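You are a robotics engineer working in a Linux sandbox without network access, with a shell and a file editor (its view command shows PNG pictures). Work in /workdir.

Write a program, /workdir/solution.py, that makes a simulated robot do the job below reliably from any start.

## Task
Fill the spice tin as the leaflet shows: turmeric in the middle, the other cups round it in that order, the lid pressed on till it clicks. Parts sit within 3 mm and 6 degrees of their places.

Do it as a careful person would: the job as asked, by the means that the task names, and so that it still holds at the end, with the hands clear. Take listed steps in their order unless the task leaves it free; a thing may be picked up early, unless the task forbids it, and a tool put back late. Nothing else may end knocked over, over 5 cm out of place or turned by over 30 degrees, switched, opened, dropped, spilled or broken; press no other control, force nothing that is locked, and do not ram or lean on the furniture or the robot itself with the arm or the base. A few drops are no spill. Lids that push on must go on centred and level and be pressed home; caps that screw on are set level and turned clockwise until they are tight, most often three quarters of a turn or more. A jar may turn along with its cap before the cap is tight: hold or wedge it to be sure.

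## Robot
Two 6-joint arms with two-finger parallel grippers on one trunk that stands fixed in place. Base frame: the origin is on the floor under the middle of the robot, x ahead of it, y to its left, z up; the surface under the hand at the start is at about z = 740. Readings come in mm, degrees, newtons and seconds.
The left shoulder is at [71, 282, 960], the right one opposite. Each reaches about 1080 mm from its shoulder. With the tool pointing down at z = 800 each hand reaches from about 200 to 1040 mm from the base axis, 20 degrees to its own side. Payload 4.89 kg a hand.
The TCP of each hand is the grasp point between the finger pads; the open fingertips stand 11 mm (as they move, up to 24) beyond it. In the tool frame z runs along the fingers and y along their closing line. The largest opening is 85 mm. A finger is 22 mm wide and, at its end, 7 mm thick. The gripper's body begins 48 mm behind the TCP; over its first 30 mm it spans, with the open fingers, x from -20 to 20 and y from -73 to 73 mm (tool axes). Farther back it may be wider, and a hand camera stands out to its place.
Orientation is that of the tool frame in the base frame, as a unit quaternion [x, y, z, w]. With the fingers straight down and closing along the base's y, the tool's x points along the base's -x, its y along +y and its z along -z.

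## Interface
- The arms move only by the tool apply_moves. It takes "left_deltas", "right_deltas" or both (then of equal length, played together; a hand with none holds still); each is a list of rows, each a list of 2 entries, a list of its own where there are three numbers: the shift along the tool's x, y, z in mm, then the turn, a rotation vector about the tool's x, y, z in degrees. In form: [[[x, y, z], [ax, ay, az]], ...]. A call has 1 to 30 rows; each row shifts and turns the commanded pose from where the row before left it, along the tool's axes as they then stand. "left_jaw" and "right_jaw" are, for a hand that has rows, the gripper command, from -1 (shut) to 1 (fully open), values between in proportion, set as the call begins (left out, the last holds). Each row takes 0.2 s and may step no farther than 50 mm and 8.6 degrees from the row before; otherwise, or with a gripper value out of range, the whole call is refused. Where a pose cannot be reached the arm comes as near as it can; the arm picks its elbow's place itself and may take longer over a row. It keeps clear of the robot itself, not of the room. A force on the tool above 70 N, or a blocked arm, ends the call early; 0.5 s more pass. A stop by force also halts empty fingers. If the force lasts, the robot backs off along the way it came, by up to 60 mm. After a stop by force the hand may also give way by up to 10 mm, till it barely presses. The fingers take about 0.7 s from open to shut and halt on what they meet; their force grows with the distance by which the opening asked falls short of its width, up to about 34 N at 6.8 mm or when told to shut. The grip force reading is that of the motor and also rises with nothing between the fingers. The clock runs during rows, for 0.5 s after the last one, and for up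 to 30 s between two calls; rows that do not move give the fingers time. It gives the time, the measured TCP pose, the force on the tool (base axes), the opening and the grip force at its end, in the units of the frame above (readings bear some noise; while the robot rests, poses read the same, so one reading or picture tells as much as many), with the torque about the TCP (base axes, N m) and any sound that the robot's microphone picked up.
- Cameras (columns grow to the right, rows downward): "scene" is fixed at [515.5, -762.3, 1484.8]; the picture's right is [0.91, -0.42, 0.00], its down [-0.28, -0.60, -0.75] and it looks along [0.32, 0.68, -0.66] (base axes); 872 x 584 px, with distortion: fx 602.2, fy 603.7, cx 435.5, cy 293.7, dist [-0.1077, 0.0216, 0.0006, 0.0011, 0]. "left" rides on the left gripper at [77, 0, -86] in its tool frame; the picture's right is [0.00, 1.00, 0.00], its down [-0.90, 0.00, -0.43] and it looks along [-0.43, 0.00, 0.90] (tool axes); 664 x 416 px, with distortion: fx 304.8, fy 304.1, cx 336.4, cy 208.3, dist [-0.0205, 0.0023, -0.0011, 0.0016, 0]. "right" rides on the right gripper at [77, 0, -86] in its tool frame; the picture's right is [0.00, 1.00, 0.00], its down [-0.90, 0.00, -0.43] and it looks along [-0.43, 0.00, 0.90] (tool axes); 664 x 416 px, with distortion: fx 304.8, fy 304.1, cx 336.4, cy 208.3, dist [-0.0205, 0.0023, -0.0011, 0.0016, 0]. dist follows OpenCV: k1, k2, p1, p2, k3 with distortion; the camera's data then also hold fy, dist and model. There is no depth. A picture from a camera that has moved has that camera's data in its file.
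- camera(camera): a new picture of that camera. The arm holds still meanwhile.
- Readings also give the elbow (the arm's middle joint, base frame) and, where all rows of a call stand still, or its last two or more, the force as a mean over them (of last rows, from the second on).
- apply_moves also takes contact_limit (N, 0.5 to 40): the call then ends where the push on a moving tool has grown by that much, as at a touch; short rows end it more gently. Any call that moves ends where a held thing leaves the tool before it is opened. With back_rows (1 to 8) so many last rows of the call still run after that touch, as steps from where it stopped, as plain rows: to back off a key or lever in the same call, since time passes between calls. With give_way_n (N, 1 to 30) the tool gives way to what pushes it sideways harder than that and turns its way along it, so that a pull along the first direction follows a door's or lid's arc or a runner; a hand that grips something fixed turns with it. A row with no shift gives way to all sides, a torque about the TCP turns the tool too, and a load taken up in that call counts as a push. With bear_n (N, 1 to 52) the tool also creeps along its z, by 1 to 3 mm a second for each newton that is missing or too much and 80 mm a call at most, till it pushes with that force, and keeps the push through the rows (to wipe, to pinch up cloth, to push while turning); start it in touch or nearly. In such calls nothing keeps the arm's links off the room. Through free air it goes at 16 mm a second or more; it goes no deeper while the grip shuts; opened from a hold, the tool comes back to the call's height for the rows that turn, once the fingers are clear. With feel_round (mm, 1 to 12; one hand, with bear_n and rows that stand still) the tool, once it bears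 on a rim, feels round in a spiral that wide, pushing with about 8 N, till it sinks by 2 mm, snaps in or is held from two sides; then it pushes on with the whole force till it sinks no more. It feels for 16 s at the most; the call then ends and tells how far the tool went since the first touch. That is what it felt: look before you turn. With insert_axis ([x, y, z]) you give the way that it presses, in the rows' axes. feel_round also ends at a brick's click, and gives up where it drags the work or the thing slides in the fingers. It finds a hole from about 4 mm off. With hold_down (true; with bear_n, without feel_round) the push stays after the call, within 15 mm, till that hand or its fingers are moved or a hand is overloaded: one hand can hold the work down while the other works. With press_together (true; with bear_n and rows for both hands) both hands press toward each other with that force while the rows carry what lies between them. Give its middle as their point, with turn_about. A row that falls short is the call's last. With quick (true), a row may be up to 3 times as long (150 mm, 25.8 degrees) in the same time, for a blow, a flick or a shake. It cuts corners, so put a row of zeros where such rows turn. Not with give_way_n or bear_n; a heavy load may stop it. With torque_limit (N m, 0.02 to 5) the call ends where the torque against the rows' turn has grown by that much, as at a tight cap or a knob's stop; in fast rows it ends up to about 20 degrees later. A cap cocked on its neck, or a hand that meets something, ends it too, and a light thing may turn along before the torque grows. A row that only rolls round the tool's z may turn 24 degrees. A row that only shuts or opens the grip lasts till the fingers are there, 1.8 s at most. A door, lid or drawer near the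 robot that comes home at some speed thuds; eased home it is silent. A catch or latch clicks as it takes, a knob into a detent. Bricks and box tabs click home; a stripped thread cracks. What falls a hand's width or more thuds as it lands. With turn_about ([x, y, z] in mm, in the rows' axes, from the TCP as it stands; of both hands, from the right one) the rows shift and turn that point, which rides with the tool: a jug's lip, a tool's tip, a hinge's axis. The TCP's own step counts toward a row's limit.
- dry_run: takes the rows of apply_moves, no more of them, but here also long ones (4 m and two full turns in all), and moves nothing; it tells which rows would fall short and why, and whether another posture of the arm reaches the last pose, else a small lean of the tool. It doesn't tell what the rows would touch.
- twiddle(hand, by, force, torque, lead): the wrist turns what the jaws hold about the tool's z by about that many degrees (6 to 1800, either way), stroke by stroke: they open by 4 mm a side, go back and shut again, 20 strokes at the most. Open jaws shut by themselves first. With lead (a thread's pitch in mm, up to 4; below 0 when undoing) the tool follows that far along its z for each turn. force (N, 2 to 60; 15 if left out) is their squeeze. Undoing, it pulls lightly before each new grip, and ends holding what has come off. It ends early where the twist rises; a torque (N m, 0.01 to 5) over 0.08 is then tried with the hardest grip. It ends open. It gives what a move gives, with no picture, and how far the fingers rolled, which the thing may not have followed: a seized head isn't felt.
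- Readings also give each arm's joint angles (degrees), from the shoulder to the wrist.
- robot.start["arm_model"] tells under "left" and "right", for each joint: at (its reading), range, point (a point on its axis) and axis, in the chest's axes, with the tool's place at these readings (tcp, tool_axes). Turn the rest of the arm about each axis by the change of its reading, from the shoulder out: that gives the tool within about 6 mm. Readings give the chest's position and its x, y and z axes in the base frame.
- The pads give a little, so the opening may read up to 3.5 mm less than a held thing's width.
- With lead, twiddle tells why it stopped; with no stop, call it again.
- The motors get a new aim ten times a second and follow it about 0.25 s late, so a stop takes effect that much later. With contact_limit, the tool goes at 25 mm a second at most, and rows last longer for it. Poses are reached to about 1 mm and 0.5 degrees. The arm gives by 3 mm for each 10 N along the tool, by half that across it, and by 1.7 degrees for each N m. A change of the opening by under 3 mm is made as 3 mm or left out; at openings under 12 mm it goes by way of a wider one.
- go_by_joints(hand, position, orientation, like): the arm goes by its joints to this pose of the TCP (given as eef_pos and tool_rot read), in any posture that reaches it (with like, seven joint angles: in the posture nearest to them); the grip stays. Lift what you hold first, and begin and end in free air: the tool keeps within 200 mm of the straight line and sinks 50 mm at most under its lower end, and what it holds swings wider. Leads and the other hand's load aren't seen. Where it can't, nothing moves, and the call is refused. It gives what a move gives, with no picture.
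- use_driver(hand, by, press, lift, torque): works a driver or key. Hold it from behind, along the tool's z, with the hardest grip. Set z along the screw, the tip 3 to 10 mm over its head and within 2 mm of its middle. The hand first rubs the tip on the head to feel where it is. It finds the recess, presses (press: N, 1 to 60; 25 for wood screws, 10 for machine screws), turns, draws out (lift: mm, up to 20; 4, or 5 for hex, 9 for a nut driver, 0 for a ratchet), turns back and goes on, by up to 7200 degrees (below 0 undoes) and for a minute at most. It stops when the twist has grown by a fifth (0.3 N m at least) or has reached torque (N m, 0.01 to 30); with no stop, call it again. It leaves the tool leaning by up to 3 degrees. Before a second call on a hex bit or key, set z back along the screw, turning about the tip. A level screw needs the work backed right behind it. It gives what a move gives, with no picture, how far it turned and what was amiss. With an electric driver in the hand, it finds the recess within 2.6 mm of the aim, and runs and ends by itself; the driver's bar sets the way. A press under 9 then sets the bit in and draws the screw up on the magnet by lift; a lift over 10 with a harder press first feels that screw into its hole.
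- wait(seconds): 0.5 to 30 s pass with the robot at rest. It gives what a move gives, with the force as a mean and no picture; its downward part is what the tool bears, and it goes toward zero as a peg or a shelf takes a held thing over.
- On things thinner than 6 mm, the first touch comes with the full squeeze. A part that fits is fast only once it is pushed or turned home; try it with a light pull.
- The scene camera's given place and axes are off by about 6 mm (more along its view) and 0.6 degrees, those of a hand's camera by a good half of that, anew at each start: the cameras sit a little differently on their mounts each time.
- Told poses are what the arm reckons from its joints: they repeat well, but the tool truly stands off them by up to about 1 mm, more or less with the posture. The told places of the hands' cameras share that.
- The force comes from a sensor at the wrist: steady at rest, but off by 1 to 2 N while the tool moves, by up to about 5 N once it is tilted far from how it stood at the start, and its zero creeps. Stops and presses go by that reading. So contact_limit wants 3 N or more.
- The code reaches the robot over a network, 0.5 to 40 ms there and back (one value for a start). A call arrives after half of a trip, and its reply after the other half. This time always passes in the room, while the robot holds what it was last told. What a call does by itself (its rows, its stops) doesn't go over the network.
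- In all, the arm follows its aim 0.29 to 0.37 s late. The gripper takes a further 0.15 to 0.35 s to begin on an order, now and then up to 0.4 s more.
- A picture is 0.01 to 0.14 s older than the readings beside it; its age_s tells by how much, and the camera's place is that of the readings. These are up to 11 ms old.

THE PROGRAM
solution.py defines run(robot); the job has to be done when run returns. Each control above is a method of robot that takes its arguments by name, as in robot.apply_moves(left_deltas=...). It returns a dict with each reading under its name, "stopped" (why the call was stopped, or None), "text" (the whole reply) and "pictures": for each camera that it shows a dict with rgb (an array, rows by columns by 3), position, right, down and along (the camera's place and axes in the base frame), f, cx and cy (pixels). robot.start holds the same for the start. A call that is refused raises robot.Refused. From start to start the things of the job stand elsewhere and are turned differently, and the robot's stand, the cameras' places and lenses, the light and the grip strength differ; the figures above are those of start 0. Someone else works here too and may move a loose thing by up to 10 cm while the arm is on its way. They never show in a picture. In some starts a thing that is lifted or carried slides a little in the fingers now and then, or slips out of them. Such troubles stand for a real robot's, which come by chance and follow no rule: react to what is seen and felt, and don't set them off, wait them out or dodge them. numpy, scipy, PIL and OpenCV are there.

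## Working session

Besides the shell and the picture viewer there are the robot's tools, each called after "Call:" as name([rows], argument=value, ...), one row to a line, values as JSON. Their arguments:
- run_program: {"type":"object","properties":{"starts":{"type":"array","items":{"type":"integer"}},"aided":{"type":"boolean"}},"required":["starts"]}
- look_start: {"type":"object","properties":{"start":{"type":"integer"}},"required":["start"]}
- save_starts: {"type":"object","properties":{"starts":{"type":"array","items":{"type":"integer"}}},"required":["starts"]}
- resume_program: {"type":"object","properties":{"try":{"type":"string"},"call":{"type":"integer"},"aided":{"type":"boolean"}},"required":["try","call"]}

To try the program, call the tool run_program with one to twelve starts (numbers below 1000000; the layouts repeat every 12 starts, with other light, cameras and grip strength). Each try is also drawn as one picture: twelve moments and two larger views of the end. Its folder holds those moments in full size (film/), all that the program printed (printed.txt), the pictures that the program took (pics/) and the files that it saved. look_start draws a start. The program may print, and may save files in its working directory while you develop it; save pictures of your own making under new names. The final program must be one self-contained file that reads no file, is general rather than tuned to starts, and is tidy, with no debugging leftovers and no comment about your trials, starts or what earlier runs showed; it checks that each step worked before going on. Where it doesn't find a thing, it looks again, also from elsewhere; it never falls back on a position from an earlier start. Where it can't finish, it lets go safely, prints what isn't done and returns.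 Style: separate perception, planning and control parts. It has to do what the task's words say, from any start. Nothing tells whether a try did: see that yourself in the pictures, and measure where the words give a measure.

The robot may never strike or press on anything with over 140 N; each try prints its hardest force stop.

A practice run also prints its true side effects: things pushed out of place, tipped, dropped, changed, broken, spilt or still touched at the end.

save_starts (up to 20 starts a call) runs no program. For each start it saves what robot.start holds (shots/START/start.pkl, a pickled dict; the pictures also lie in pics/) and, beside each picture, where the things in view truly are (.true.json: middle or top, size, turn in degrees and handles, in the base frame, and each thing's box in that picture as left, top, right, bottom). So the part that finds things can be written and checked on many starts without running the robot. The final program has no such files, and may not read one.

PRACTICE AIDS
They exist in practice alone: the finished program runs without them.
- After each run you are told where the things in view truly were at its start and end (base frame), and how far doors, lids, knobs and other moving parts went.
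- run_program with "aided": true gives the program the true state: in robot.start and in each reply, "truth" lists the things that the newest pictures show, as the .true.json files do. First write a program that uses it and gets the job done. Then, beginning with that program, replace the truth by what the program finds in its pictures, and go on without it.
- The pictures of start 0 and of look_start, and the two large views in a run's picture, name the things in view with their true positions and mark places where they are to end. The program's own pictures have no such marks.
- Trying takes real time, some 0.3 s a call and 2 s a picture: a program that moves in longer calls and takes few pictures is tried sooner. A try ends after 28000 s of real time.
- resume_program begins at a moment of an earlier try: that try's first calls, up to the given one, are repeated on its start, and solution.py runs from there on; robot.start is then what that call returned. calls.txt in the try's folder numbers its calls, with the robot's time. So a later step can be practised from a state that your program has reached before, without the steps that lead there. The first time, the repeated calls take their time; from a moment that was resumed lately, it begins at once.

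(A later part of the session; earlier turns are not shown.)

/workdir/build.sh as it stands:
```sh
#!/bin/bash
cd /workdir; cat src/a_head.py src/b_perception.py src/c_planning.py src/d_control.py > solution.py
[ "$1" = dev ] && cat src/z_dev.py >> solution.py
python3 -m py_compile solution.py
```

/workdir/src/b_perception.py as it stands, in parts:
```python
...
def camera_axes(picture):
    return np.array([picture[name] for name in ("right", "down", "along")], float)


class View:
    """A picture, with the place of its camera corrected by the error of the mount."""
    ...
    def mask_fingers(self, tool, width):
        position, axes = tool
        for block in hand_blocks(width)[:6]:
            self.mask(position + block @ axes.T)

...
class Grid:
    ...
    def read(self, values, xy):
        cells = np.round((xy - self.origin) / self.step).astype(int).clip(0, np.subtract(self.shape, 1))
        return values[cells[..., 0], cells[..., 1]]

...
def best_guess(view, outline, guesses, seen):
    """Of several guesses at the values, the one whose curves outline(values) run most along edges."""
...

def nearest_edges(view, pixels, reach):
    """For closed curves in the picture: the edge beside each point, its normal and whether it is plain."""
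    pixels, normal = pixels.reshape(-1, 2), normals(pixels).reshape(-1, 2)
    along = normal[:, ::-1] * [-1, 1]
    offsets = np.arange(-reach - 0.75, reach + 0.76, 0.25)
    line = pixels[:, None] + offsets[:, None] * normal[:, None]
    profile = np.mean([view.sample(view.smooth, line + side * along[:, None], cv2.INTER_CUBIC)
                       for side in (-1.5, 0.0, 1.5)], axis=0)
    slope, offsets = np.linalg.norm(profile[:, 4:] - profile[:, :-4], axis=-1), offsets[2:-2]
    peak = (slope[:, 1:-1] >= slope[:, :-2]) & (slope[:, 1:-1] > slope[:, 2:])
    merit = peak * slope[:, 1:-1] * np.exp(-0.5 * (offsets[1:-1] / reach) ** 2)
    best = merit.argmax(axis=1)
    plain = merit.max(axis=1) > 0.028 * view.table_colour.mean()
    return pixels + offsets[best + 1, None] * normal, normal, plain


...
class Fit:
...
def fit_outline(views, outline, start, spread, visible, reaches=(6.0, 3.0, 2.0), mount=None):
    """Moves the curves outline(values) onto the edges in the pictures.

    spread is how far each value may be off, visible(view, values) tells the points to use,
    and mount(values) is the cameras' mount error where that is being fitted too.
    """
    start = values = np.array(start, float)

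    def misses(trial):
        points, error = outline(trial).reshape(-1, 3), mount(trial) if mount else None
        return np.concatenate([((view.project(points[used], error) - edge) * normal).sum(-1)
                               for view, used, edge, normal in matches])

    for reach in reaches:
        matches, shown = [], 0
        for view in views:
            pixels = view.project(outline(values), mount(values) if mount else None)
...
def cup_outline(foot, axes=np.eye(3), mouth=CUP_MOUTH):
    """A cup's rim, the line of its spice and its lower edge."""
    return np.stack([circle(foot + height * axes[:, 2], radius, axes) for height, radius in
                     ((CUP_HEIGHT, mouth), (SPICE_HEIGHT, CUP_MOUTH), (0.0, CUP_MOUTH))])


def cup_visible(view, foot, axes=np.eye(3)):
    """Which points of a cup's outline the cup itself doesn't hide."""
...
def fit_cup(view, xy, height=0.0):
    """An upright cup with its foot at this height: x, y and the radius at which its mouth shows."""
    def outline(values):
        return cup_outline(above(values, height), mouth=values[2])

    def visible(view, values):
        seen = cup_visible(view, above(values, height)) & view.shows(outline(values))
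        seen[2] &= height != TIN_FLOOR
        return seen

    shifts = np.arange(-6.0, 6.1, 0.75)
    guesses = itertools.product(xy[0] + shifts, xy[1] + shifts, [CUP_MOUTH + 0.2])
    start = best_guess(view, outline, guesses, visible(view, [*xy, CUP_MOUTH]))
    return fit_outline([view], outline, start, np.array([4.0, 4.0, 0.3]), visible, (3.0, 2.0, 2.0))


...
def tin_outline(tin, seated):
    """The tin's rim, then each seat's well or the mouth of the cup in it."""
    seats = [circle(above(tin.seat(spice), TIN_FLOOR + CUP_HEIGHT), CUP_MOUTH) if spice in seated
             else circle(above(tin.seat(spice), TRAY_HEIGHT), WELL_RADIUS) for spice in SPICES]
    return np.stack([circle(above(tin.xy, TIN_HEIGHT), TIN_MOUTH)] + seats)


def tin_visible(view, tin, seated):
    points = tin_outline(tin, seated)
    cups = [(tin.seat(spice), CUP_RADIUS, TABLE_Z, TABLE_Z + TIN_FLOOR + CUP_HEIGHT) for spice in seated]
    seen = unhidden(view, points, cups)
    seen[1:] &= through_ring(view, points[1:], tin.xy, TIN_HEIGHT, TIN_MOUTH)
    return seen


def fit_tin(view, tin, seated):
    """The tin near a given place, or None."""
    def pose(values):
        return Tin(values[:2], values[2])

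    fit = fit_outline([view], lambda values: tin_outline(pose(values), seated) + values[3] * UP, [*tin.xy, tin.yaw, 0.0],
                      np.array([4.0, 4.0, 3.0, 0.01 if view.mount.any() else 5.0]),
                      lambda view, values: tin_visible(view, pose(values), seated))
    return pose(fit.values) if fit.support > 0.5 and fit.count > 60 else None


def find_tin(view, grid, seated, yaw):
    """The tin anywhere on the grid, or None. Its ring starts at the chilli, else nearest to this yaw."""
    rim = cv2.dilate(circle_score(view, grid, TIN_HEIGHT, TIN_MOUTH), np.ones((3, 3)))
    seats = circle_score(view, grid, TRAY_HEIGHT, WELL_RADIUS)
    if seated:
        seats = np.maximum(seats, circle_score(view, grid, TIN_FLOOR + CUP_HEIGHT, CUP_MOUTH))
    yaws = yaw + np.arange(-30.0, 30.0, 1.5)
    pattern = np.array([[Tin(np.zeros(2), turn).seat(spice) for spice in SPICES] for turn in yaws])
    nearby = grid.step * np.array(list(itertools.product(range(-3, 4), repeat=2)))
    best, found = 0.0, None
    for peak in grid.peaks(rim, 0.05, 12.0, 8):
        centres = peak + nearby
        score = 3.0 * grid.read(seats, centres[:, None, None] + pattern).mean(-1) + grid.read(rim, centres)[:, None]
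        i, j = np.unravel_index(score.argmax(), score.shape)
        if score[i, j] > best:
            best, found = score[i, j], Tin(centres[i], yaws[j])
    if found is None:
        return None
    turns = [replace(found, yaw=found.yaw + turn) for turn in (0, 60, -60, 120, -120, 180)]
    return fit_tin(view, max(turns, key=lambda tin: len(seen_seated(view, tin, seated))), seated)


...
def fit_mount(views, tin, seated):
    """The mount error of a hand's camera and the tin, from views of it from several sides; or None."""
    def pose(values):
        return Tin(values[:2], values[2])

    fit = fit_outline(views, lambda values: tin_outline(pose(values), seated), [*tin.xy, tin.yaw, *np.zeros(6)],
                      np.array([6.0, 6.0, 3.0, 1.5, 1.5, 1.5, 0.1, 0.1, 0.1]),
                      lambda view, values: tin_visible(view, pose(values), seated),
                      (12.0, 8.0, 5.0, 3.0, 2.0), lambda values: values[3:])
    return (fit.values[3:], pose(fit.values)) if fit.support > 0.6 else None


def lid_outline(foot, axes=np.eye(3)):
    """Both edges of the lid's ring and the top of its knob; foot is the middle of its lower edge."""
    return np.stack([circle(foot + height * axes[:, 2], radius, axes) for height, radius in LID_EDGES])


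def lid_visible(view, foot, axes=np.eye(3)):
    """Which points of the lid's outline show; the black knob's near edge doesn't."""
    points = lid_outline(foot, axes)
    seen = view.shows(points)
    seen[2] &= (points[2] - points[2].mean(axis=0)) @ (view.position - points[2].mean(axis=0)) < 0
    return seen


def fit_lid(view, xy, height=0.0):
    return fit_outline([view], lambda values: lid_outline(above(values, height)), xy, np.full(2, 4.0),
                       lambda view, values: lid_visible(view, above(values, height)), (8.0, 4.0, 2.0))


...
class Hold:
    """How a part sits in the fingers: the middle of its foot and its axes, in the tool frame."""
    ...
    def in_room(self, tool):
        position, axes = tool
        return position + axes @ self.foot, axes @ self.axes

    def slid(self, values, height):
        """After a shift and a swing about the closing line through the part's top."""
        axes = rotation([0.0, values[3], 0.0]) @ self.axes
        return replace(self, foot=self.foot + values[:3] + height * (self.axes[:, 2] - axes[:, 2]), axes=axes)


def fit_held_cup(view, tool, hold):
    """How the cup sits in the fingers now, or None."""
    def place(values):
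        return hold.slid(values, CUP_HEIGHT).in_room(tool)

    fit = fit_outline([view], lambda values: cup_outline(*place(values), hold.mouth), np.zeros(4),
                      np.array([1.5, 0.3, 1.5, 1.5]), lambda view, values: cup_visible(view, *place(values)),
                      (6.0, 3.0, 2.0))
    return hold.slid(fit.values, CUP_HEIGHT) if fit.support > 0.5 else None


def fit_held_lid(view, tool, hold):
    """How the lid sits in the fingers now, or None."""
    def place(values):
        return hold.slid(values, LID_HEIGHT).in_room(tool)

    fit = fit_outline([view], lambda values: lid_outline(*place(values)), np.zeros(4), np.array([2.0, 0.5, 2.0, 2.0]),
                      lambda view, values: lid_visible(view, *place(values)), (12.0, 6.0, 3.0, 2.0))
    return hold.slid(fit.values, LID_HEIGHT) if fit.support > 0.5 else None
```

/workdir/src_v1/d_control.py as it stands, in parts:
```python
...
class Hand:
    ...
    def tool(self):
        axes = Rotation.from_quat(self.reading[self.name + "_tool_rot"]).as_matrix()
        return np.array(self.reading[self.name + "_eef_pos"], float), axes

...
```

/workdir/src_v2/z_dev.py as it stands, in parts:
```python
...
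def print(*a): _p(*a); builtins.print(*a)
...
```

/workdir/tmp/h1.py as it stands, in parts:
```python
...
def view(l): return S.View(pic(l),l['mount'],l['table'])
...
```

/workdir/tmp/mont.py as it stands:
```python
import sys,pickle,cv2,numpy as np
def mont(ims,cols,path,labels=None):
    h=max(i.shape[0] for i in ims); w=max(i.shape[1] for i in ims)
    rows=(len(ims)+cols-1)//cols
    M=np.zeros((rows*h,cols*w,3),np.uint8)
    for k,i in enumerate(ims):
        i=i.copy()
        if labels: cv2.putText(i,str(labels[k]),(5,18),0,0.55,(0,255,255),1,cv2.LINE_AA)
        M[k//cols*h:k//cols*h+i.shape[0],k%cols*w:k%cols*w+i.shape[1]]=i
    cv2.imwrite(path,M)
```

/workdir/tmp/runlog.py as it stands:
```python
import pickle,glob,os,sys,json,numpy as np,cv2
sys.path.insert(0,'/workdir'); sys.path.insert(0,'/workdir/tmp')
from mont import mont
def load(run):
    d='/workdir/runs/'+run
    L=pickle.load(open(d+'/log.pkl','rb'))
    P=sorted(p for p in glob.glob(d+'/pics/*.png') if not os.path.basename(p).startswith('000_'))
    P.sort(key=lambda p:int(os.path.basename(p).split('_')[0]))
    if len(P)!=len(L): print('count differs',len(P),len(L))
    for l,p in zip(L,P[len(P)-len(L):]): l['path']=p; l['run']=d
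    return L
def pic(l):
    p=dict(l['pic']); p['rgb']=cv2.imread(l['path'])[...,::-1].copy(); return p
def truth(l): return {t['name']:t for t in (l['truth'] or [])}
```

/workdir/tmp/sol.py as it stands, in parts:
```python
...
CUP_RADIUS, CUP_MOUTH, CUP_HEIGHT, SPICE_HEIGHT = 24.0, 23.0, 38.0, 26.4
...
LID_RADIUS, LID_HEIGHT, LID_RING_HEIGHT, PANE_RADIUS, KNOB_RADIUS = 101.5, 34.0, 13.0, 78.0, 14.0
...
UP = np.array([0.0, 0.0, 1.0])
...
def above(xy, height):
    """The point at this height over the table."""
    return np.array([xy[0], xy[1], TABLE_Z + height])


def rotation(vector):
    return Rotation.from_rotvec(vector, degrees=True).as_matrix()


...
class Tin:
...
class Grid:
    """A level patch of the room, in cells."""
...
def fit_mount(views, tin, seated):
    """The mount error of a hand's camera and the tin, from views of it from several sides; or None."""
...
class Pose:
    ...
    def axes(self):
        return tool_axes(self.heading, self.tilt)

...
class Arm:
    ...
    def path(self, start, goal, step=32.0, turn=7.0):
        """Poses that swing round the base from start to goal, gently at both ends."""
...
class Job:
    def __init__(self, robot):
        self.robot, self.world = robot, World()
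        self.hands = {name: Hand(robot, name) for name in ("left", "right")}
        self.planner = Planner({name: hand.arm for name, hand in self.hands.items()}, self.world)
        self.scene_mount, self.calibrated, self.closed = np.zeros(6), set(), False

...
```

```bash
cd /workdir && python3 - <<'EOF'
p='src/b_perception.py'; s=open(p).read()
s=s.replace('''def nearest_edges(view''','''def near(xy, *others, reach=6.0):
    """Guesses at a place, each with the other values after it."""
    shifts = np.linspace(-reach, reach, 15)
    return itertools.product(xy[0] + shifts, xy[1] + shifts, *([value] for value in others))


def nearest_edges(view''')
s=s.replace('''    shifts = np.arange(-6.0, 6.1, 0.75)
    guesses = itertools.product(xy[0] + shifts, xy[1] + shifts, [CUP_MOUTH + 0.2])
    start = best_guess(view, outline, guesses, visible(view, [*xy, CUP_MOUTH]))
''','''    start = best_guess(view, outline, near(xy, CUP_MOUTH + 0.2), visible(view, [*xy, CUP_MOUTH]))
''')
open(p,'w').write(s)
EOF
./build.sh && cp solution.py tmp/sol.py
cat > tmp/h4.py <<'EOF'
# cache: first holds + following held views, with truth
import sys; sys.path.insert(0,'/workdir/tmp')
from runlog import *
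import sol as S
def cases(runs):
  for run in runs:
    L=load(run); eye={}; cur=None
    for i,l in enumerate(L):
        if l['tool'] is None: continue
        c=l['cam']; C=S.camera_axes(l['pic'])
        if c not in eye: eye[c]=((l['pic']['position']-l['tool'][0])@l['tool'][1],C@l['tool'][1])
        ax=C.T@eye[c][1]; l['tool2']=tool=(l['pic']['position']-ax@eye[c][0],ax)
        if l['who'][-2]=='first_hold':
            if cur: yield cur
            tip=tool[0]+ax[:,2]*14
            ts=[t for t in l['truth'] if t['name']!='spice tin']
            t=min(ts,key=lambda t:np.hypot(*(np.array(t['centre'][:2])-tip[:2])))
            cur=dict(run=run,name=t['name'],first=l,held=[])
        elif l['who'][-2]=='sight_held' and cur: cur['held'].append(l)
    if cur: yield cur
RUNS=sorted(os.path.basename(d) for d in glob.glob('/workdir/runs/00[78]_*'))
if __name__=='__main__':
  np.set_printoptions(precision=2,suppress=True,linewidth=200)
  rng=np.random.default_rng(0); E=[]
  for c in cases(RUNS):
    if 'cup' not in c['name']: continue
    l=c['first']; v=S.View(pic(l),l['mount'],l['table']); t=np.array(truth(l)[c['name']]['centre'][:2],float)
    F=[S.fit_cup(v,t+rng.uniform(-4,4,2)*k) for k in (0,1,1,1)]
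    e=np.array([f.values[:2]-t for f in F]); E.append(e[0])
    if np.abs(e).max()>1.3 or min(f.support for f in F)<.75: print(c['run'],c['name'],e.ravel(),[round(f.support,2) for f in F])
  print(len(E),np.std(E,axis=0))
EOF
time python3 tmp/h4.py
```

```text
007_start0 salt cup [1.53 0.71 1.52 0.72 1.52 0.71 1.53 0.72] [np.float64(0.84), np.float64(0.81), np.float64(0.82), np.float64(0.82)]
007_start0 mustard cup [0.98 1.02 0.96 1.02 0.98 1.01 0.96 1.02] [np.float64(0.7), np.float64(0.69), np.float64(0.67), np.float64(0.67)]
007_start0 fennel cup [1.54 0.57 1.56 0.57 1.54 0.58 1.54 0.57] [np.float64(0.98), np.float64(0.98), np.float64(0.98), np.float64(0.98)]
007_start2 salt cup [0.48 0.66 0.47 0.65 0.45 0.66 0.48 0.66] [np.float64(0.73), np.float64(0.75), np.float64(0.73), np.float64(0.76)]
007_start2 mustard cup [-0.79  1.09 -0.77  1.08 -0.77  1.07 -0.78  1.08] [np.float64(0.7), np.float64(0.7), np.float64(0.69), np.float64(0.69)]
007_start2 fennel cup [-1.8   1.01 -1.78  1.   -1.8   1.01 -1.8   0.99] [np.float64(0.83), np.float64(0.83), np.float64(0.83), np.float64(0.82)]
007_start2 cumin cup [-1.06  1.39 -1.06  1.39 -1.06  1.39 -1.06  1.4 ] [np.float64(0.85), np.float64(0.85), np.float64(0.85), np.float64(0.85)]
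007_start3 chilli cup [ 1.71 -1.51  1.69 -1.53  1.69 -1.49  1.7  -1.49] [np.float64(0.84), np.float64(0.84), np.float64(0.83), np.float64(0.85)]
007_start3 mustard cup [ 0.49 -0.51  0.48 -0.51  0.5  -0.52  0.49 -0.5 ] [np.float64(0.65), np.float64(0.66), np.float64(0.67), np.float64(0.66)]
007_start3 mustard cup [ 0.01 -1.47  0.03 -1.47  0.01 -1.47  0.01 -1.47] [np.float64(0.75), np.float64(0.75), np.float64(0.75), np.float64(0.75)]
007_start4 mustard cup [-1.07  1.   -1.07  1.01 -1.07  1.01 -1.07  1.02] [np.float64(0.69), np.float64(0.69), np.float64(0.69), np.float64(0.69)]
007_start5 mustard cup [ 0.18 -0.05  0.19 -0.05  0.2  -0.05  0.2  -0.06] [np.float64(0.6), np.float64(0.63), np.float64(0.64), np.float64(0.64)]
007_start6 turmeric cup [-1.6   0.16 -1.6   0.16 -1.59  0.17 -1.61  0.15] [np.float64(0.87), np.float64(0.88), np.float64(0.87), np.float64(0.87)]
007_start6 chilli cup [-2.32  0.17 -2.32  0.16 -2.32  0.15 -2.31  0.16] [np.float64(0.75), np.float64(0.75), np.float64(0.75), np.float64(0.78)]
007_start6 salt cup [-1.72  0.31 -1.72  0.31 -2.04  0.64 -1.88  0.44] [np.float64(0.78), np.float64(0.81), np.float64(0.83), np.float64(0.84)]
007_start6 mustard cup [-1.18 -0.04 -1.17 -0.06 -1.17 -0.04 -1.18 -0.03] [np.float64(0.71), np.float64(0.7), np.float64(0.7), np.float64(0.71)]
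007_start6 fennel cup [-1.69 -0.15 -1.68 -0.12 -1.69 -0.14 -1.7  -0.14] [np.float64(0.84), np.float64(0.83), np.float64(0.83), np.float64(0.83)]
007_start6 cumin cup [-1.82  0.29 -1.81  0.29 -1.82  0.3  -1.8   0.31] [np.float64(0.9), np.float64(0.91), np.float64(0.92), np.float64(0.91)]
008_start1 mustard cup [-1.12 -1.13 -1.13 -1.13 -1.13 -1.13 -1.13 -1.13] [np.float64(0.75), np.float64(0.74), np.float64(0.74), np.float64(0.75)]
008_start10 turmeric cup [-1.75 -0.11 -1.75 -0.12 -1.75 -0.11 -1.75 -0.1 ] [np.float64(0.83), np.float64(0.88), np.float64(0.79), np.float64(0.8)]
008_start10 mustard cup [0.07 0.74 0.08 0.73 0.08 0.73 0.07 0.73] [np.float64(0.73), np.float64(0.73), np.float64(0.74), np.float64(0.74)]
008_start10 mustard cup [0.16 0.23 0.16 0.22 0.16 0.23 0.16 0.24] [np.float64(0.68), np.float64(0.69), np.float64(0.69), np.float64(0.69)]
008_start7 mustard cup [-0.47 -0.08 -0.46 -0.07 -0.46 -0.08 -0.46 -0.09] [np.float64(0.63), np.float64(0.67), np.float64(0.64), np.float64(0.65)]
008_start7 lentil cup [-0.47  0.11 -0.55  0.11 -0.54  0.12 -0.45  0.1 ] [np.float64(0.73), np.float64(0.76), np.float64(0.79), np.float64(0.75)]
008_start7 fennel cup [-1.27  0.23 -1.39  0.28 -1.42  0.27 -1.41  0.3 ] [np.float64(0.89), np.float64(0.9), np.float64(0.89), np.float64(0.9)]
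008_start8 turmeric cup [-1.45  0.88 -1.45  0.85 -1.45  0.88 -1.44  0.86] [np.float64(0.83), np.float64(0.82), np.float64(0.82), np.float64(0.83)]
008_start8 chilli cup [0.02 0.17 0.04 0.21 0.01 0.2  0.03 0.19] [np.float64(0.75), np.float64(0.73), np.float64(0.77), np.float64(0.73)]
008_start8 mustard cup [-0.93  0.62 -0.93  0.62 -0.94  0.62 -0.95  0.63] [np.float64(0.7), np.float64(0.69), np.float64(0.71), np.float64(0.7)]
85 [0.82 0.63]
real	0m9.557s
user	0m9.452s
sys	0m0.125s
```

```bash
cd /workdir && cat > tmp/h5.py <<'EOF'
import sys; sys.path.insert(0,'/workdir/tmp')
from h4 import *
import itertools
np.set_printoptions(precision=2,suppress=True,linewidth=200)
R=[]
for c in cases(RUNS):
    if 'cup' not in c['name'] or not c['held']: continue
    l=c['first']; v=S.View(pic(l),l['mount'],l['table']); t=np.array(truth(l)[c['name']]['centre'][:2],float)
    f=S.fit_cup(v,t); pos,ax=l['tool2']
    h0=S.Hold((S.above(f.values,0)-pos)@ax,ax.T,*f.values[2:])
    tf0=(np.array(truth(l)[c['name']]['centre'])-pos)@ax
    l=c['held'][0]; v=S.View(pic(l),l['mount'],l['table']); tool=l['tool2']; v.mask_fingers(tool,l['width'])
    tr=truth(l).get(c['name']); 
    tf=(np.array(tr['centre'])-tool[0])@tool[1]-tf0
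    place=lambda x:h0.slid(x,38).in_room(tool)
    out=[]
    for spread in ([1.5,.3,1.5,1.5],[.7,.2,3,1.]):
        g=S.fit_outline([v],lambda x:S.cup_outline(*place(x),h0.mouth),np.zeros(4),np.array(spread),lambda v,x:S.cup_visible(v,*place(x)),(4.,3.,2.))
        d=h0.slid(g.values,38).foot-h0.foot; dr=(tool[1]@d)
        out.append((g.values,g.support,d,np.hypot(*dr[:2])))
    R.append([o[3] for o in out])
    if out[0][3]>.6 or out[1][3]>.6 or np.abs(tf).max()>1.3 or tr['tilt']>0:
        print(c['run'],c['name'][:4],'true',tf,tr['tilt'],*[f"| {o[0]} {o[1]:.2f} lat {o[3]:.1f}" for o in out])
R=np.array(R); print(len(R),np.sqrt((R**2).mean(0)),np.median(R,0))
EOF
python3 tmp/h5.py
```

```text
007_start0 turm true [-0.73 -0.44 -0.07] 0 | [-0.54 -0.06  0.71 -0.1 ] 0.96 lat 0.7 | [-0.46 -0.05  0.61 -0.04] 0.98 lat 0.6
007_start0 lent true [-1.22  0.87 -0.58] 0 | [-0.8   0.02  0.67 -0.15] 0.94 lat 0.9 | [-0.7   0.01  0.56 -0.12] 0.92 lat 0.8
007_start0 cumi true [0.76 0.54 0.15] 0 | [-0.67 -0.06  0.93 -0.47] 0.83 lat 1.2 | [-0.61 -0.05  0.85 -0.42] 0.80 lat 1.1
007_start2 lent true [-0.01  0.07 -0.11] 0 | [ 0.13  0.05 -0.42  2.28] 0.90 lat 1.4 | [-0.15  0.01  0.3   1.13] 0.87 lat 0.8
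007_start2 cumi true [ 0.14  0.67 -0.24] 0 | [ 0.61  0.15 -1.25  1.06] 0.86 lat 1.0 | [ 0.49  0.09 -1.07  1.  ] 0.87 lat 0.9
007_start3 salt true [ 0.04 -0.25  0.06] 0 | [-0.04  0.07 -0.37  1.46] 0.84 lat 0.8 | [-0.09  0.04 -0.24  1.22] 0.85 lat 0.6
007_start3 must true [-0.    0.71 -0.  ] 0 | [-0.47 -0.03  0.66 -0.52] 0.63 lat 0.8 | [-0.43 -0.03  0.59 -0.4 ] 0.64 lat 0.7
007_start3 must true [ 0.82 -1.4  -0.5 ] 0 | [-0.07  0.02  0.04 -0.05] 0.71 lat 0.1 | [-0.05  0.03  0.03 -0.03] 0.72 lat 0.1
007_start3 lent true [ 1.03 -0.97 -0.04] 0 | [-0.71  0.04  0.58  0.05] 0.87 lat 0.7 | [-0.62  0.04  0.5   0.01] 0.88 lat 0.6
007_start3 fenn true [-0.19 -0.08  0.16] 1 | [-0.94 -0.02  0.63  0.81] 0.95 lat 0.4 | [-0.9  -0.    0.6   0.71] 0.94 lat 0.4
007_start4 turm true [ 0.09 -0.78 -0.44] 0 | [-0.81  0.02  0.61  0.2 ] 0.96 lat 0.7 | [-0.78  0.02  0.58  0.19] 0.97 lat 0.6
007_start4 chil true [-0.14 -0.06  0.48] 1 | [ 0.36  0.05  0.45 -0.83] 0.96 lat 0.3 | [ 0.32  0.05  0.5  -0.84] 0.96 lat 0.3
007_start4 salt true [-1.13  1.44  0.05] 0 | [-0.35  0.01  0.48 -0.17] 0.87 lat 0.5 | [-0.34  0.    0.46 -0.18] 0.87 lat 0.5
007_start4 must true [-0.18  1.91 -0.32] 1 | [-0.17  0.01  0.22 -0.28] 0.71 lat 0.4 | [-0.15  0.02  0.21 -0.27] 0.71 lat 0.3
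007_start4 lent true [0.54 0.86 1.59] 2 | [ 0.84 -0.01  2.31 -1.76] 0.97 lat 1.0 | [ 0.73 -0.03  2.43 -1.72] 0.96 lat 1.1
007_start5 turm true [-0.16 -0.13 -0.39] 0 | [-1.17 -0.07  0.83  0.57] 0.97 lat 0.8 | [-1.09 -0.06  0.74  0.58] 0.97 lat 0.7
007_start5 chil true [-0.1   0.46 -0.15] 0 | [-0.93 -0.06  0.98 -0.55] 0.79 lat 1.6 | [-0.8  -0.04  0.85 -0.47] 0.82 lat 1.4
007_start5 must true [-0.57  0.24 -0.09] 1 | [-0.43  0.06  0.44 -0.2 ] 0.72 lat 0.6 | [-0.42  0.07  0.44 -0.22] 0.72 lat 0.6
007_start5 lent true [-1.22  0.45  0.06] 0 | [-0.8  -0.1   0.46  0.3 ] 0.90 lat 0.6 | [-0.76 -0.07  0.48  0.22] 0.92 lat 0.6
007_start5 fenn true [-0.56  0.89 -0.16] 0 | [-1.18 -0.05  1.04  0.55] 0.94 lat 0.8 | [-1.15 -0.04  1.01  0.55] 0.95 lat 0.8
007_start5 cumi true [0.11 1.42 0.  ] 0 | [-0.35 -0.05  0.4   0.13] 0.94 lat 0.3 | [-0.35 -0.04  0.4   0.12] 0.94 lat 0.3
007_start6 turm true [0.03 0.24 0.2 ] 0 | [-0.91 -0.12  0.68  0.39] 0.97 lat 0.7 | [-0.86 -0.09  0.66  0.32] 0.95 lat 0.7
007_start6 chil true [-0.03 -0.2  -0.72] 0 | [-0.68 -0.05  0.92 -0.32] 0.87 lat 1.2 | [-0.57 -0.05  0.78 -0.26] 0.83 lat 1.0
007_start6 salt true [-0.    1.99 -0.58] 0 | [-0.37 -0.01 -0.02 -0.88] 0.76 lat 0.9 | [-0.36 -0.01 -0.03 -0.83] 0.77 lat 0.9
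007_start6 must true [ 0.6   0.79 -0.07] 1 | [-0.13 -0.01  0.22 -0.25] 0.73 lat 0.3 | [-0.13 -0.    0.2  -0.23] 0.72 lat 0.3
007_start6 lent true [ 1.13  1.36 -0.4 ] 0 | [-0.18  0.04  0.27 -0.17] 0.92 lat 0.3 | [-0.17  0.05  0.23 -0.1 ] 0.93 lat 0.2
007_start6 fenn true [ 1.78  0.36 -0.03] 0 | [-1.   -0.12  0.78  0.51] 0.93 lat 0.7 | [-0.94 -0.08  0.69  0.49] 0.93 lat 0.6
007_start6 cumi true [ 1.43 -0.19 -0.52] 0 | [-0.1  -0.05  0.08 -0.08] 0.89 lat 0.2 | [-0.09 -0.04  0.07 -0.09] 0.90 lat 0.2
008_start1 salt true [1.38 0.6  0.04] 0 | [-0.18  0.01  0.26 -0.02] 0.95 lat 0.2 | [-0.14  0.01  0.21 -0.05] 0.95 lat 0.2
008_start1 must true [ 1.57 -0.17  0.26] 1 | [-0.23  0.01  0.32 -0.26] 0.84 lat 0.4 | [-0.24  0.    0.35 -0.27] 0.85 lat 0.4
008_start1 lent true [ 0.75 -0.46  0.  ] 1 | [-0.56 -0.01  0.14  0.73] 0.91 lat 0.1 | [-0.51 -0.01  0.1   0.74] 0.94 lat 0.0
008_start1 fenn true [ 0.08 -1.05 -0.3 ] 1 | [-0.48 -0.    0.49  0.21] 0.92 lat 0.3 | [-0.49  0.01  0.5   0.21] 0.94 lat 0.3
008_start10 turm true [-0.04 -0.01  0.93] 1 | [-0.68 -0.06  1.41  0.33] 0.97 lat 0.5 | [-0.65 -0.06  1.4   0.29] 0.98 lat 0.5
008_start10 must true [-1.35 -0.08 -0.3 ] 0 | [ 0.12  0.03 -0.4   0.61] 0.77 lat 0.4 | [ 0.11  0.02 -0.39  0.57] 0.77 lat 0.4
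008_start10 lent true [-0.79  0.29 -0.19] 0 | [-0.58 -0.1   1.17  0.03] 0.97 lat 1.0 | [-0.54 -0.09  1.13  0.05] 0.98 lat 0.9
008_start11 salt true [-0.97 -0.1  -0.35] 1 | [ 0.03  0.01  0.04 -0.57] 0.72 lat 0.3 | [ 0.03  0.03  0.02 -0.52] 0.71 lat 0.3
008_start11 must true [-2.06  0.3  -0.03] 0 | [ 0.04  0.06 -0.08  0.06] 0.76 lat 0.1 | [ 0.02  0.05 -0.05  0.07] 0.76 lat 0.1
008_start7 turm true [ 0.14 -0.09 -0.14] 0 | [-0.55 -0.02  0.71 -0.23] 0.99 lat 0.8 | [-0.55 -0.02  0.68 -0.21] 0.99 lat 0.8
008_start7 chil true [-0.4 -0.3  0.5] 0 | [-1.12  0.15  1.46 -0.61] 0.94 lat 1.9 | [-0.99  0.12  1.3  -0.51] 0.95 lat 1.6
008_start7 salt true [-0.52 -0.74  0.04] 0 | [-1.35 -0.03  1.72 -0.3 ] 0.79 lat 2.1 | [-1.26 -0.03  1.63 -0.29] 0.79 lat 2.0
008_start7 must true [-1.02  0.77  0.34] 0 | [-0.33  0.04  0.4  -0.51] 0.81 lat 0.7 | [-0.31  0.04  0.4  -0.5 ] 0.82 lat 0.6
008_start7 fenn true [ 0.   -0.34  0.52] 0 | [-1.12 -0.11  1.07 -0.09] 0.98 lat 1.2 | [-1.02 -0.1   0.97 -0.07] 0.97 lat 1.1
008_start8 chil true [-0.43  0.47  0.44] 0 | [-1.64  0.18  1.9  -0.11] 0.90 lat 2.3 | [-1.31  0.13  1.5  -0.03] 0.90 lat 1.8
008_start8 salt true [-0.06  0.32 -0.38] 0 | [-0.85  0.05  0.66 -0.46] 0.83 lat 1.3 | [-0.76  0.04  0.55 -0.44] 0.81 lat 1.2
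008_start8 lent true [0.52 0.38 0.01] 1 | [-0.54  0.03  0.91 -0.8 ] 0.97 lat 1.1 | [-0.44  0.01  0.78 -0.74] 0.95 lat 0.9
008_start8 fenn true [ 0.52  0.33 -0.1 ] 0 | [-0.65 -0.02  0.97  0.16] 0.98 lat 0.7 | [-0.59 -0.02  0.9   0.12] 0.98 lat 0.6
78 [0.73 0.64] [0.41 0.4 ]
```

```bash
cd /workdir && cat > tmp/h6.py <<'EOF'
import sys; sys.path.insert(0,'/workdir/tmp')
from h4 import *
import itertools
np.set_printoptions(precision=2,suppress=True,linewidth=200)
R=[]
V=[[1.5,.3,1.5,1.5,.001],[.4,.2,3,1.2,.3],[.2,.2,3,1.,.3],[.1,.1,3,.5,.3],[.1,.1,3,1,.3]]
for c in cases(RUNS):
    if 'cup' not in c['name'] or not c['held']: continue
    l=c['first']; v=S.View(pic(l),l['mount'],l['table']); t=np.array(truth(l)[c['name']]['centre'][:2],float)
    f=S.fit_cup(v,t); pos,ax=l['tool2']
    h0=S.Hold((S.above(f.values,0)-pos)@ax,ax.T,*f.values[2:])
    l=c['held'][0]; v=S.View(pic(l),l['mount'],l['table']); tool=l['tool2']; v.mask_fingers(tool,l['width'])
    tr=truth(l).get(c['name']); 
    up=h0.axes[:,2]; B=np.array([np.cross(up,[0,1,0]),[0,1,0],-up])
    sl=lambda x:h0.slid(np.append(x[:3]@B,x[3]),38)
    place=lambda x:sl(x).in_room(tool)
    out=[]
    for spread in V:
        g=S.fit_outline([v],lambda x:S.cup_outline(*place(x),h0.mouth+x[4]),np.zeros(5),np.array(spread),lambda v,x:S.cup_visible(v,*place(x)),(4.,3.,2.))
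        d=sl(g.values).foot-h0.foot; dr=(tool[1]@d)
        out.append((g.values,g.support,d,np.hypot(*dr[:2])))
    R.append([o[3] for o in out])
    if out[2][3]>.5 or abs(out[2][0][2])>.7:
        print(c['run'],c['name'][:4],tr['tilt'],*[f"| {o[0]} {o[1]:.2f} lat {o[3]:.1f}" for o in out[2:4]])
R=np.array(R); print(len(R),np.sqrt((R**2).mean(0)),np.median(R,0),R.max(0))
EOF
python3 tmp/h6.py
```

```text
007_start2 lent 0 | [-0.14 -0.    1.17  0.92  0.27] 0.89 lat 0.5 | [-0.04  0.01  1.47  0.25  0.27] 0.87 lat 0.1
007_start2 fenn 0 | [ 0.35 -0.1   0.45  0.41 -0.25] 0.91 lat 0.6 | [ 0.19 -0.08  1.01  0.35 -0.12] 0.90 lat 0.4
007_start2 cumi 0 | [ 0.02  0.14 -0.97  1.29  0.18] 0.89 lat 0.9 | [ 0.01  0.03 -0.6   0.71  0.14] 0.84 lat 0.5
007_start3 salt 0 | [-0.15  0.05 -0.2   1.19  0.03] 0.83 lat 0.6 | [-0.05  0.02  0.    0.48  0.02] 0.86 lat 0.3
007_start4 chil 1 | [-0.05  0.02  0.78 -0.58  0.17] 0.95 lat 0.4 | [-0.01  0.01  0.71 -0.43  0.19] 0.95 lat 0.3
007_start4 lent 2 | [-0.03 -0.05  2.59 -1.5   0.18] 0.94 lat 1.0 | [-0.01 -0.02  2.5  -1.21  0.22] 0.96 lat 0.8
007_start6 salt 0 | [-0.12 -0.02 -0.32 -0.72  0.04] 0.81 lat 0.6 | [-0.03 -0.01 -0.4  -0.51  0.05] 0.80 lat 0.4
008_start1 chil 0 | [-0.03 -0.03  0.9   0.25 -0.14] 0.97 lat 0.1 | [-0.   -0.03  0.95  0.1  -0.15] 0.97 lat 0.1
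008_start10 turm 1 | [-0.13 -0.02  0.83  0.16 -0.17] 0.96 lat 0.0 | [-0.03 -0.02  0.74  0.13 -0.2 ] 0.95 lat 0.0
008_start10 salt 0 | [-0.05  0.03  1.02  0.06  0.24] 0.87 lat 0.0 | [-0.02  0.03  0.94  0.09  0.27] 0.87 lat 0.0
008_start7 lent 0 | [-0.04  0.    0.55 -1.01  0.12] 0.89 lat 0.7 | [-0.01 -0.    0.44 -0.7   0.13] 0.93 lat 0.5
008_start8 lent 1 | [-0.08  0.04  0.41 -0.8  -0.08] 0.96 lat 0.6 | [-0.01  0.01  0.27 -0.44 -0.03] 0.92 lat 0.3
78 [0.73 0.41 0.31 0.2  0.31] [0.42 0.29 0.15 0.09 0.13] [2.26 1.12 1.03 0.81 1.02]
```

```bash
cd /workdir && python3 - <<'EOF'
p='src/b_perception.py'; s=open(p).read()

a=s.index('def fit_tin(view'); b=s.index('def find_tin(view')
s=s[:a]+'''def fit_tin(view, tin, seated):
    """The tin near a given place, or None. Its height is left open while the camera's mount is unknown."""
    def pose(values):
        return Tin(values[:2], values[2])

    points = tin_outline(tin, seated)
    shift = best_guess(view, lambda shift: points + shift, near((0.0, 0.0), 0.0), tin_visible(view, tin, seated))
    fit = fit_outline([view], lambda values: tin_outline(pose(values), seated) + values[3] * UP,
                      [*(tin.xy + shift[:2]), tin.yaw, 0.0], [4.0, 4.0, 3.0, 0.01 if view.mount.any() else 5.0],
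                      lambda view, values: tin_visible(view, pose(values), seated), (4.0, 3.0, 2.0))
    return pose(fit.values) if fit.support > 0.55 and fit.count > 60 else None


'''+s[b:]

s=s.replace('''    start = values = np.array(start, float)
''','''    start = values = np.array(start, float)
    spread = np.array(spread, float)
''')
s=s.replace("np.array([4.0, 4.0, 0.3]), visible","[4.0, 4.0, 0.3], visible")
s=s.replace("np.array([6.0, 6.0, 3.0, 1.5, 1.5, 1.5, 0.1, 0.1, 0.1]),","[6.0, 6.0, 3.0, 1.5, 1.5, 1.5, 0.1, 0.1, 0.1],")
s=s.replace("xy, np.full(2, 4.0),","xy, [4.0, 4.0],")

a=s.index('    def slid(self, values, height):')
s=s[:a]+'''    def slid(self, values, height):
        """After a shift across, along the closing line and down the part, and a swing about its top."""
        up, closing = self.axes[:, 2], np.array([0.0, 1.0, 0.0])
        shift = values[:3] @ np.array([np.cross(up, closing), closing, -up])
        axes = rotation(values[3] * closing) @ self.axes
        return replace(self, foot=self.foot + shift + height * (up - axes[:, 2]), axes=axes)


def fit_slide(view, outline, visible, spread):
    """How a held part has slid, or None; a long slide is believed only where it fits much better."""
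    none = np.zeros(len(spread))
    guesses = [[0.0, 0.0, sink, swing, *none[4:]] for sink in np.arange(-3.0, 14.0) for swing in np.arange(-15.0, 16.0)]
    short, long = (fit_outline([view], outline, start, spread, visible, (4.0, 3.0, 2.0))
                   for start in (none, best_guess(view, outline, guesses, visible(view, none))))
    fit = long if long.support > short.support + 0.15 else short
    return fit.values if fit.support > 0.5 else None


def fit_held_cup(view, tool, hold):
    """How the cup sits in the fingers now, or None."""
    def place(values):
        return hold.slid(values, CUP_HEIGHT).in_room(tool)

    slide = fit_slide(view, lambda values: cup_outline(*place(values), hold.mouth + values[4]),
                      lambda view, values: cup_visible(view, *place(values)), [0.25, 0.2, 3.0, 1.0, 0.3])
    return None if slide is None else hold.slid(slide, CUP_HEIGHT)


def fit_held_lid(view, tool, hold):
    """How the lid sits in the fingers now, or None."""
    def place(values):
        return hold.slid(values, LID_HEIGHT).in_room(tool)

    slide = fit_slide(view, lambda values: lid_outline(*place(values)),
                      lambda view, values: lid_visible(view, *place(values)), [1.0, 0.5, 3.0, 2.0])
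    return None if slide is None else hold.slid(slide, LID_HEIGHT)


'''
open(p,'w').write(s)
EOF
tail -c 300 src_v2/b_perception.py | cat -A | tail -4
./build.sh && cp solution.py tmp/sol.py
cat > tmp/h7.py <<'EOF'
import sys; sys.path.insert(0,'/workdir/tmp')
from h4 import *
import itertools,time
np.set_printoptions(precision=2,suppress=True,linewidth=200)
fo=S.fit_outline; last=[]
def f2(*a,**k): last.append(fo(*a,**k)); return last[-1]
S.fit_outline=f2
R=[]
for c in cases(sys.argv[1:] or RUNS):
    if not c['held']: continue
    cup='cup' in c['name']
    l=c['first']; v=S.View(pic(l),l['mount'],l['table']); t=np.array(truth(l)[c['name']]['centre'][:2],float)
    if not cup: v.mask_fingers(l['tool2'],l['width'])
    f=(S.fit_cup if cup else S.fit_lid)(v,t); pos,ax=l['tool2']
    h0=S.Hold((S.above(f.values,0)-pos)@ax,ax.T,*f.values[2:])
    l=c['held'][0]; v=S.View(pic(l),l['mount'],l['table']); tool=l['tool2']; v.mask_fingers(tool,l['width'])
    tr=truth(l).get(c['name']); t0=time.time()
    h=(S.fit_held_cup if cup else S.fit_held_lid)(v,tool,h0); dt=time.time()-t0
    a,b=last[-2:]
    lat=np.hypot(*(tool[1]@(h.foot-h0.foot))[:2]) if h else 99
    R.append(lat)
    if not cup or lat>.7 or abs(a.support-b.support)>.08 or abs(a.values-b.values).max()>2: print(c['run'],c['name'][:4],tr['tilt'],a.values,f'{a.support:.2f}',b.values,f'{b.support:.2f} lat {lat:.1f} {dt:.2f}s')
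print(np.sqrt(np.mean(np.square(R))))
EOF
python3 tmp/h7.py
```

```text
$
    fit = fit_outline([view], lambda values: lid_outline(*place(values)), np.zeros(4), np.array([2.0, 0.5, 2.0, 2.0]),$
                      lambda view, values: lid_visible(view, *place(values)), (12.0, 6.0, 3.0, 2.0))$
    return hold.slid(fit.values, LID_HEIGHT) if fit.support > 0.5 else None$
007_start0 spic 0 [ 0.14  0.03  0.35 -0.42] 0.85 [ 0.14  0.03  0.35 -0.42] 0.85 lat 0.1 0.09s
007_start2 cumi 0 [ 0.02  0.12 -0.95  1.25  0.19] 0.89 [-0.02  0.1  -1.    1.49  0.23] 0.88 lat 0.9 0.09s
007_start2 spic 0 [-0.15  0.41  0.92  0.29] 0.91 [-0.14  0.41  0.92  0.3 ] 0.91 lat 0.4 0.09s
007_start3 cumi 0 [-0.06 -0.01  0.5   0.25  0.11] 0.83 [  0.55   0.     1.56 -10.35   0.35] 0.66 lat 0.1 0.08s
007_start3 spic 0 [-0.12  0.17  0.63  0.13] 0.87 [-0.11  0.16  0.63  0.14] 0.87 lat 0.2 0.08s
007_start4 lent 2 [-0.04 -0.03  2.6  -1.52  0.17] 0.95 [-0.05 -0.04  2.65 -1.7   0.14] 0.95 lat 1.0 0.09s
007_start4 spic 0 [-0.11 -0.15  0.36  0.14] 0.87 [-0.11 -0.15  0.36  0.14] 0.87 lat 0.1 0.10s
007_start5 spic 0 [-0.02 -0.01  0.22  0.  ] 0.92 [-0.02 -0.01  0.22  0.  ] 0.92 lat 0.0 0.08s
007_start6 spic 0 [-0.09  0.    0.38  0.05] 0.91 [-0.09  0.    0.38  0.05] 0.91 lat 0.1 0.08s
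008_start1 spic 0 [-0.04  0.02  0.12  0.05] 0.88 [-0.04  0.02  0.12  0.05] 0.88 lat 0.0 0.08s
008_start10 spic 1 [-0.08  0.07  0.22  0.05] 0.88 [-0.08  0.07  0.22  0.05] 0.88 lat 0.1 0.09s
008_start11 fenn 0 [-0.18  0.1  -0.05  0.34 -0.28] 0.98 [ 0.1   0.02  0.6  -1.3   0.05] 0.86 lat 0.1 0.08s
008_start11 spic 0 [-0.15 -0.02  0.1   0.18] 0.87 [-0.15 -0.02  0.1   0.18] 0.87 lat 0.0 0.08s
008_start7 lent 0 [-0.06 -0.01  0.55 -0.97  0.14] 0.89 [-0.06 -0.01  0.55 -0.97  0.14] 0.89 lat 0.7 0.08s
008_start8 spic 0 [ 0.16 -0.    0.37 -0.28] 0.90 [ 0.16 -0.    0.37 -0.28] 0.90 lat 0.0 0.08s
0.30447518650939376
```

```bash
cd /workdir && cat > tmp/k2.py <<'EOF'
# calibration replay with synthetic mount errors
import sys; sys.path.insert(0,'/workdir/tmp')
from runlog import *
import sol as S
from dataclasses import replace
np.set_printoptions(precision=2,suppress=True,linewidth=200)
fo=S.fit_outline; last=[None]
def f2(*a,**k): last[0]=fo(*a,**k); return last[0]
S.fit_outline=f2
rng=np.random.default_rng(1)
def calib(C,extra):
    views=[];places=[];w=C[0]['world']; tin=S.Tin(*w['tin'])
    for l in C:
        p=pic(l); ax=S.camera_axes(p); p['position']=np.array(p['position'])+extra[:3]@ax
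        ax=S.rotation(extra[3:]).T@ax; p['right'],p['down'],p['along']=ax
        v=S.View(p,np.zeros(6),l['table']); v.mask_fingers(l['tool'],l['width'])
        tin=S.fit_tin(v,tin,w['seated']) or S.find_tin(v,S.Grid(tin.xy,230,1.5),w['seated'],tin.yaw)
        if tin is None: return None
        views.append(v); places.append(tin.xy)
    return S.fit_mount(views,replace(tin,xy=np.mean(places,0)),w['seated'])
for run in sorted(os.path.basename(d) for d in glob.glob('/workdir/runs/00[78]_*')):
    L=load(run); I=[i for i,l in enumerate(L) if 'calibrate' in l['who']]
    for i in I:
        if i+1 in I and i+2 in I and L[i]['tool'][0][2]>L[i+1]['tool'][0][2]+50 and abs(L[i+2]['tool'][0][2]-L[i+1]['tool'][0][2])<10:
            C=L[i:i+3]; r=calib(C,np.zeros(6))
            if r is None: print(run,'FAIL',last[0].support); continue
            m=r[0]; out=[]; sup=last[0].support
            for k in range(5):
                e=np.r_[rng.normal(0,3.5,3),rng.normal(0,.35,3)]; e[:3]+=m[:3]
                q=calib(C,e); out.append('X' if q is None else f"{np.linalg.norm(q[1].xy-r[1].xy):.1f}")
            print(run,C[0]['cam'],m,r[1].xy,f'{sup:.2f}',truth(C[0])['spice tin']['centre'][:2],out)
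EOF
time python3 tmp/k2.py
```

```text
007_start0 right [ 2.01 -1.2   0.1   0.04  0.09  0.01] [898.29 -79.41] 0.97 [898.0, -80.0] ['0.1', '0.0', '0.0', '0.1', '0.0']
007_start0 left [ 2.65  4.64  2.09 -0.14  0.02  0.  ] [898.46 -79.32] 0.92 [898.0, -80.0] ['0.1', '0.1', '0.3', '0.4', '0.2']
007_start2 right [ 2.01 -0.87 -3.11 -0.04  0.02  0.01] [790.24 -44.19] 0.96 [790.0, -45.0] ['0.1', '0.1', '0.1', '0.1', '0.1']
007_start2 left [ 4.07  3.89  4.27 -0.1   0.08  0.01] [789.07 -44.56] 0.96 [790.0, -45.0] ['0.1', '0.1', '0.1', '0.0', '0.1']
007_start3 right [-2.18 -1.24 -1.63 -0.02 -0.07 -0.01] [855.23 -62.87] 0.97 [855.0, -62.0] ['0.2', '0.1', '0.1', '0.1', '0.0']
007_start3 left [ 0.47 -1.21 -1.85 -0.04  0.02 -0.  ] [855.42 -63.33] 0.89 [855.0, -62.0] ['0.4', '0.2', '0.3', '0.0', '0.2']
007_start4 left [ 0.98  0.62  1.46 -0.02  0.05  0.01] [857.55  84.65] 0.97 [858.0, 84.0] ['0.2', '0.0', '0.2', '0.1', '0.1']
007_start4 right [0.44 0.54 1.32 0.   0.06 0.01] [857.02  84.84] 0.89 [858.0, 84.0] ['0.4', '0.3', '0.3', '0.6', '0.3']
007_start5 left [-0.61  1.1  -1.12 -0.02  0.01  0.  ] [773.58   4.29] 0.97 [774.0, 4.0] ['0.1', '0.1', '0.1', '0.2', '0.1']
007_start5 right [-2.83 -1.91  1.39  0.02 -0.03 -0.01] [773.76   4.56] 0.94 [774.0, 4.0] ['0.3', '0.1', '0.0', '0.1', '0.1']
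007_start6 right [-2.04 -2.84  2.07  0.02 -0.01 -0.  ] [834.09   0.54] 0.97 [835.0, 0.0] ['0.0', '0.1', '0.1', '0.1', '0.0']
007_start6 left [ 1.26  3.15  2.94 -0.03 -0.04 -0.01] [834.03   0.67] 0.95 [835.0, 0.0] ['0.1', '0.1', '0.0', '0.1', '0.1']
008_start1 right [ 1.79 -4.73 -1.28  0.04  0.03 -0.  ] [800.59   4.13] 0.97 [801.0, 5.0] ['0.1', '0.2', '0.1', '0.1', '0.1']
008_start1 left [-0.27 -1.45 -0.03  0.04 -0.04 -0.  ] [800.09   4.26] 0.98 [801.0, 5.0] ['0.1', '0.1', '0.1', '0.1', '0.1']
008_start10 left [ 6.11  4.44  3.9  -0.07  0.1   0.02] [838.   112.94] 0.96 [839.0, 113.0] ['0.1', '0.2', '0.1', '0.1', '0.1']
008_start10 right [ 0.16 -1.62  2.15  0.01 -0.04 -0.02] [835.83 107.61] 0.88 [835.0, 107.0] ['0.1', '0.3', '0.1', '0.4', '0.3']
008_start11 right [-4.23 -0.16  2.91 -0.05 -0.04 -0.01] [754.35 -50.35] 0.94 [754.0, -51.0] ['0.2', '0.1', '0.1', '0.2', '0.0']
008_start11 left [ 2.5  -1.22  7.94 -0.    0.06  0.01] [754.35 -49.94] 0.96 [754.0, -51.0] ['0.1', '0.1', '0.1', '0.1', '0.2']
008_start7 left [-0.5  -1.86 -1.81  0.1  -0.   -0.01] [873.87  20.53] 0.98 [874.0, 20.0] ['0.1', '0.1', '0.1', '0.0', '0.2']
008_start8 right [-0.67  0.52 -0.42  0.02  0.05  0.  ] [867.74 -36.94] 0.95 [868.0, -38.0] ['0.0', '0.1', '0.1', '0.0', '0.1']
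008_start8 left [-2.53 -4.41 -4.23  0.06 -0.02 -0.  ] [867.98 -37.28] 0.93 [868.0, -38.0] ['0.4', '0.5', '0.2', '0.1', '0.2']
008_start9 left [-2.28  2.15 -4.91 -0.04 -0.01 -0.  ] [659.65 106.75] 0.97 [661.0, 106.0] ['0.2', '0.0', '0.2', '0.1', '0.1']
real	0m42.907s
user	0m38.328s
sys	0m4.335s
```

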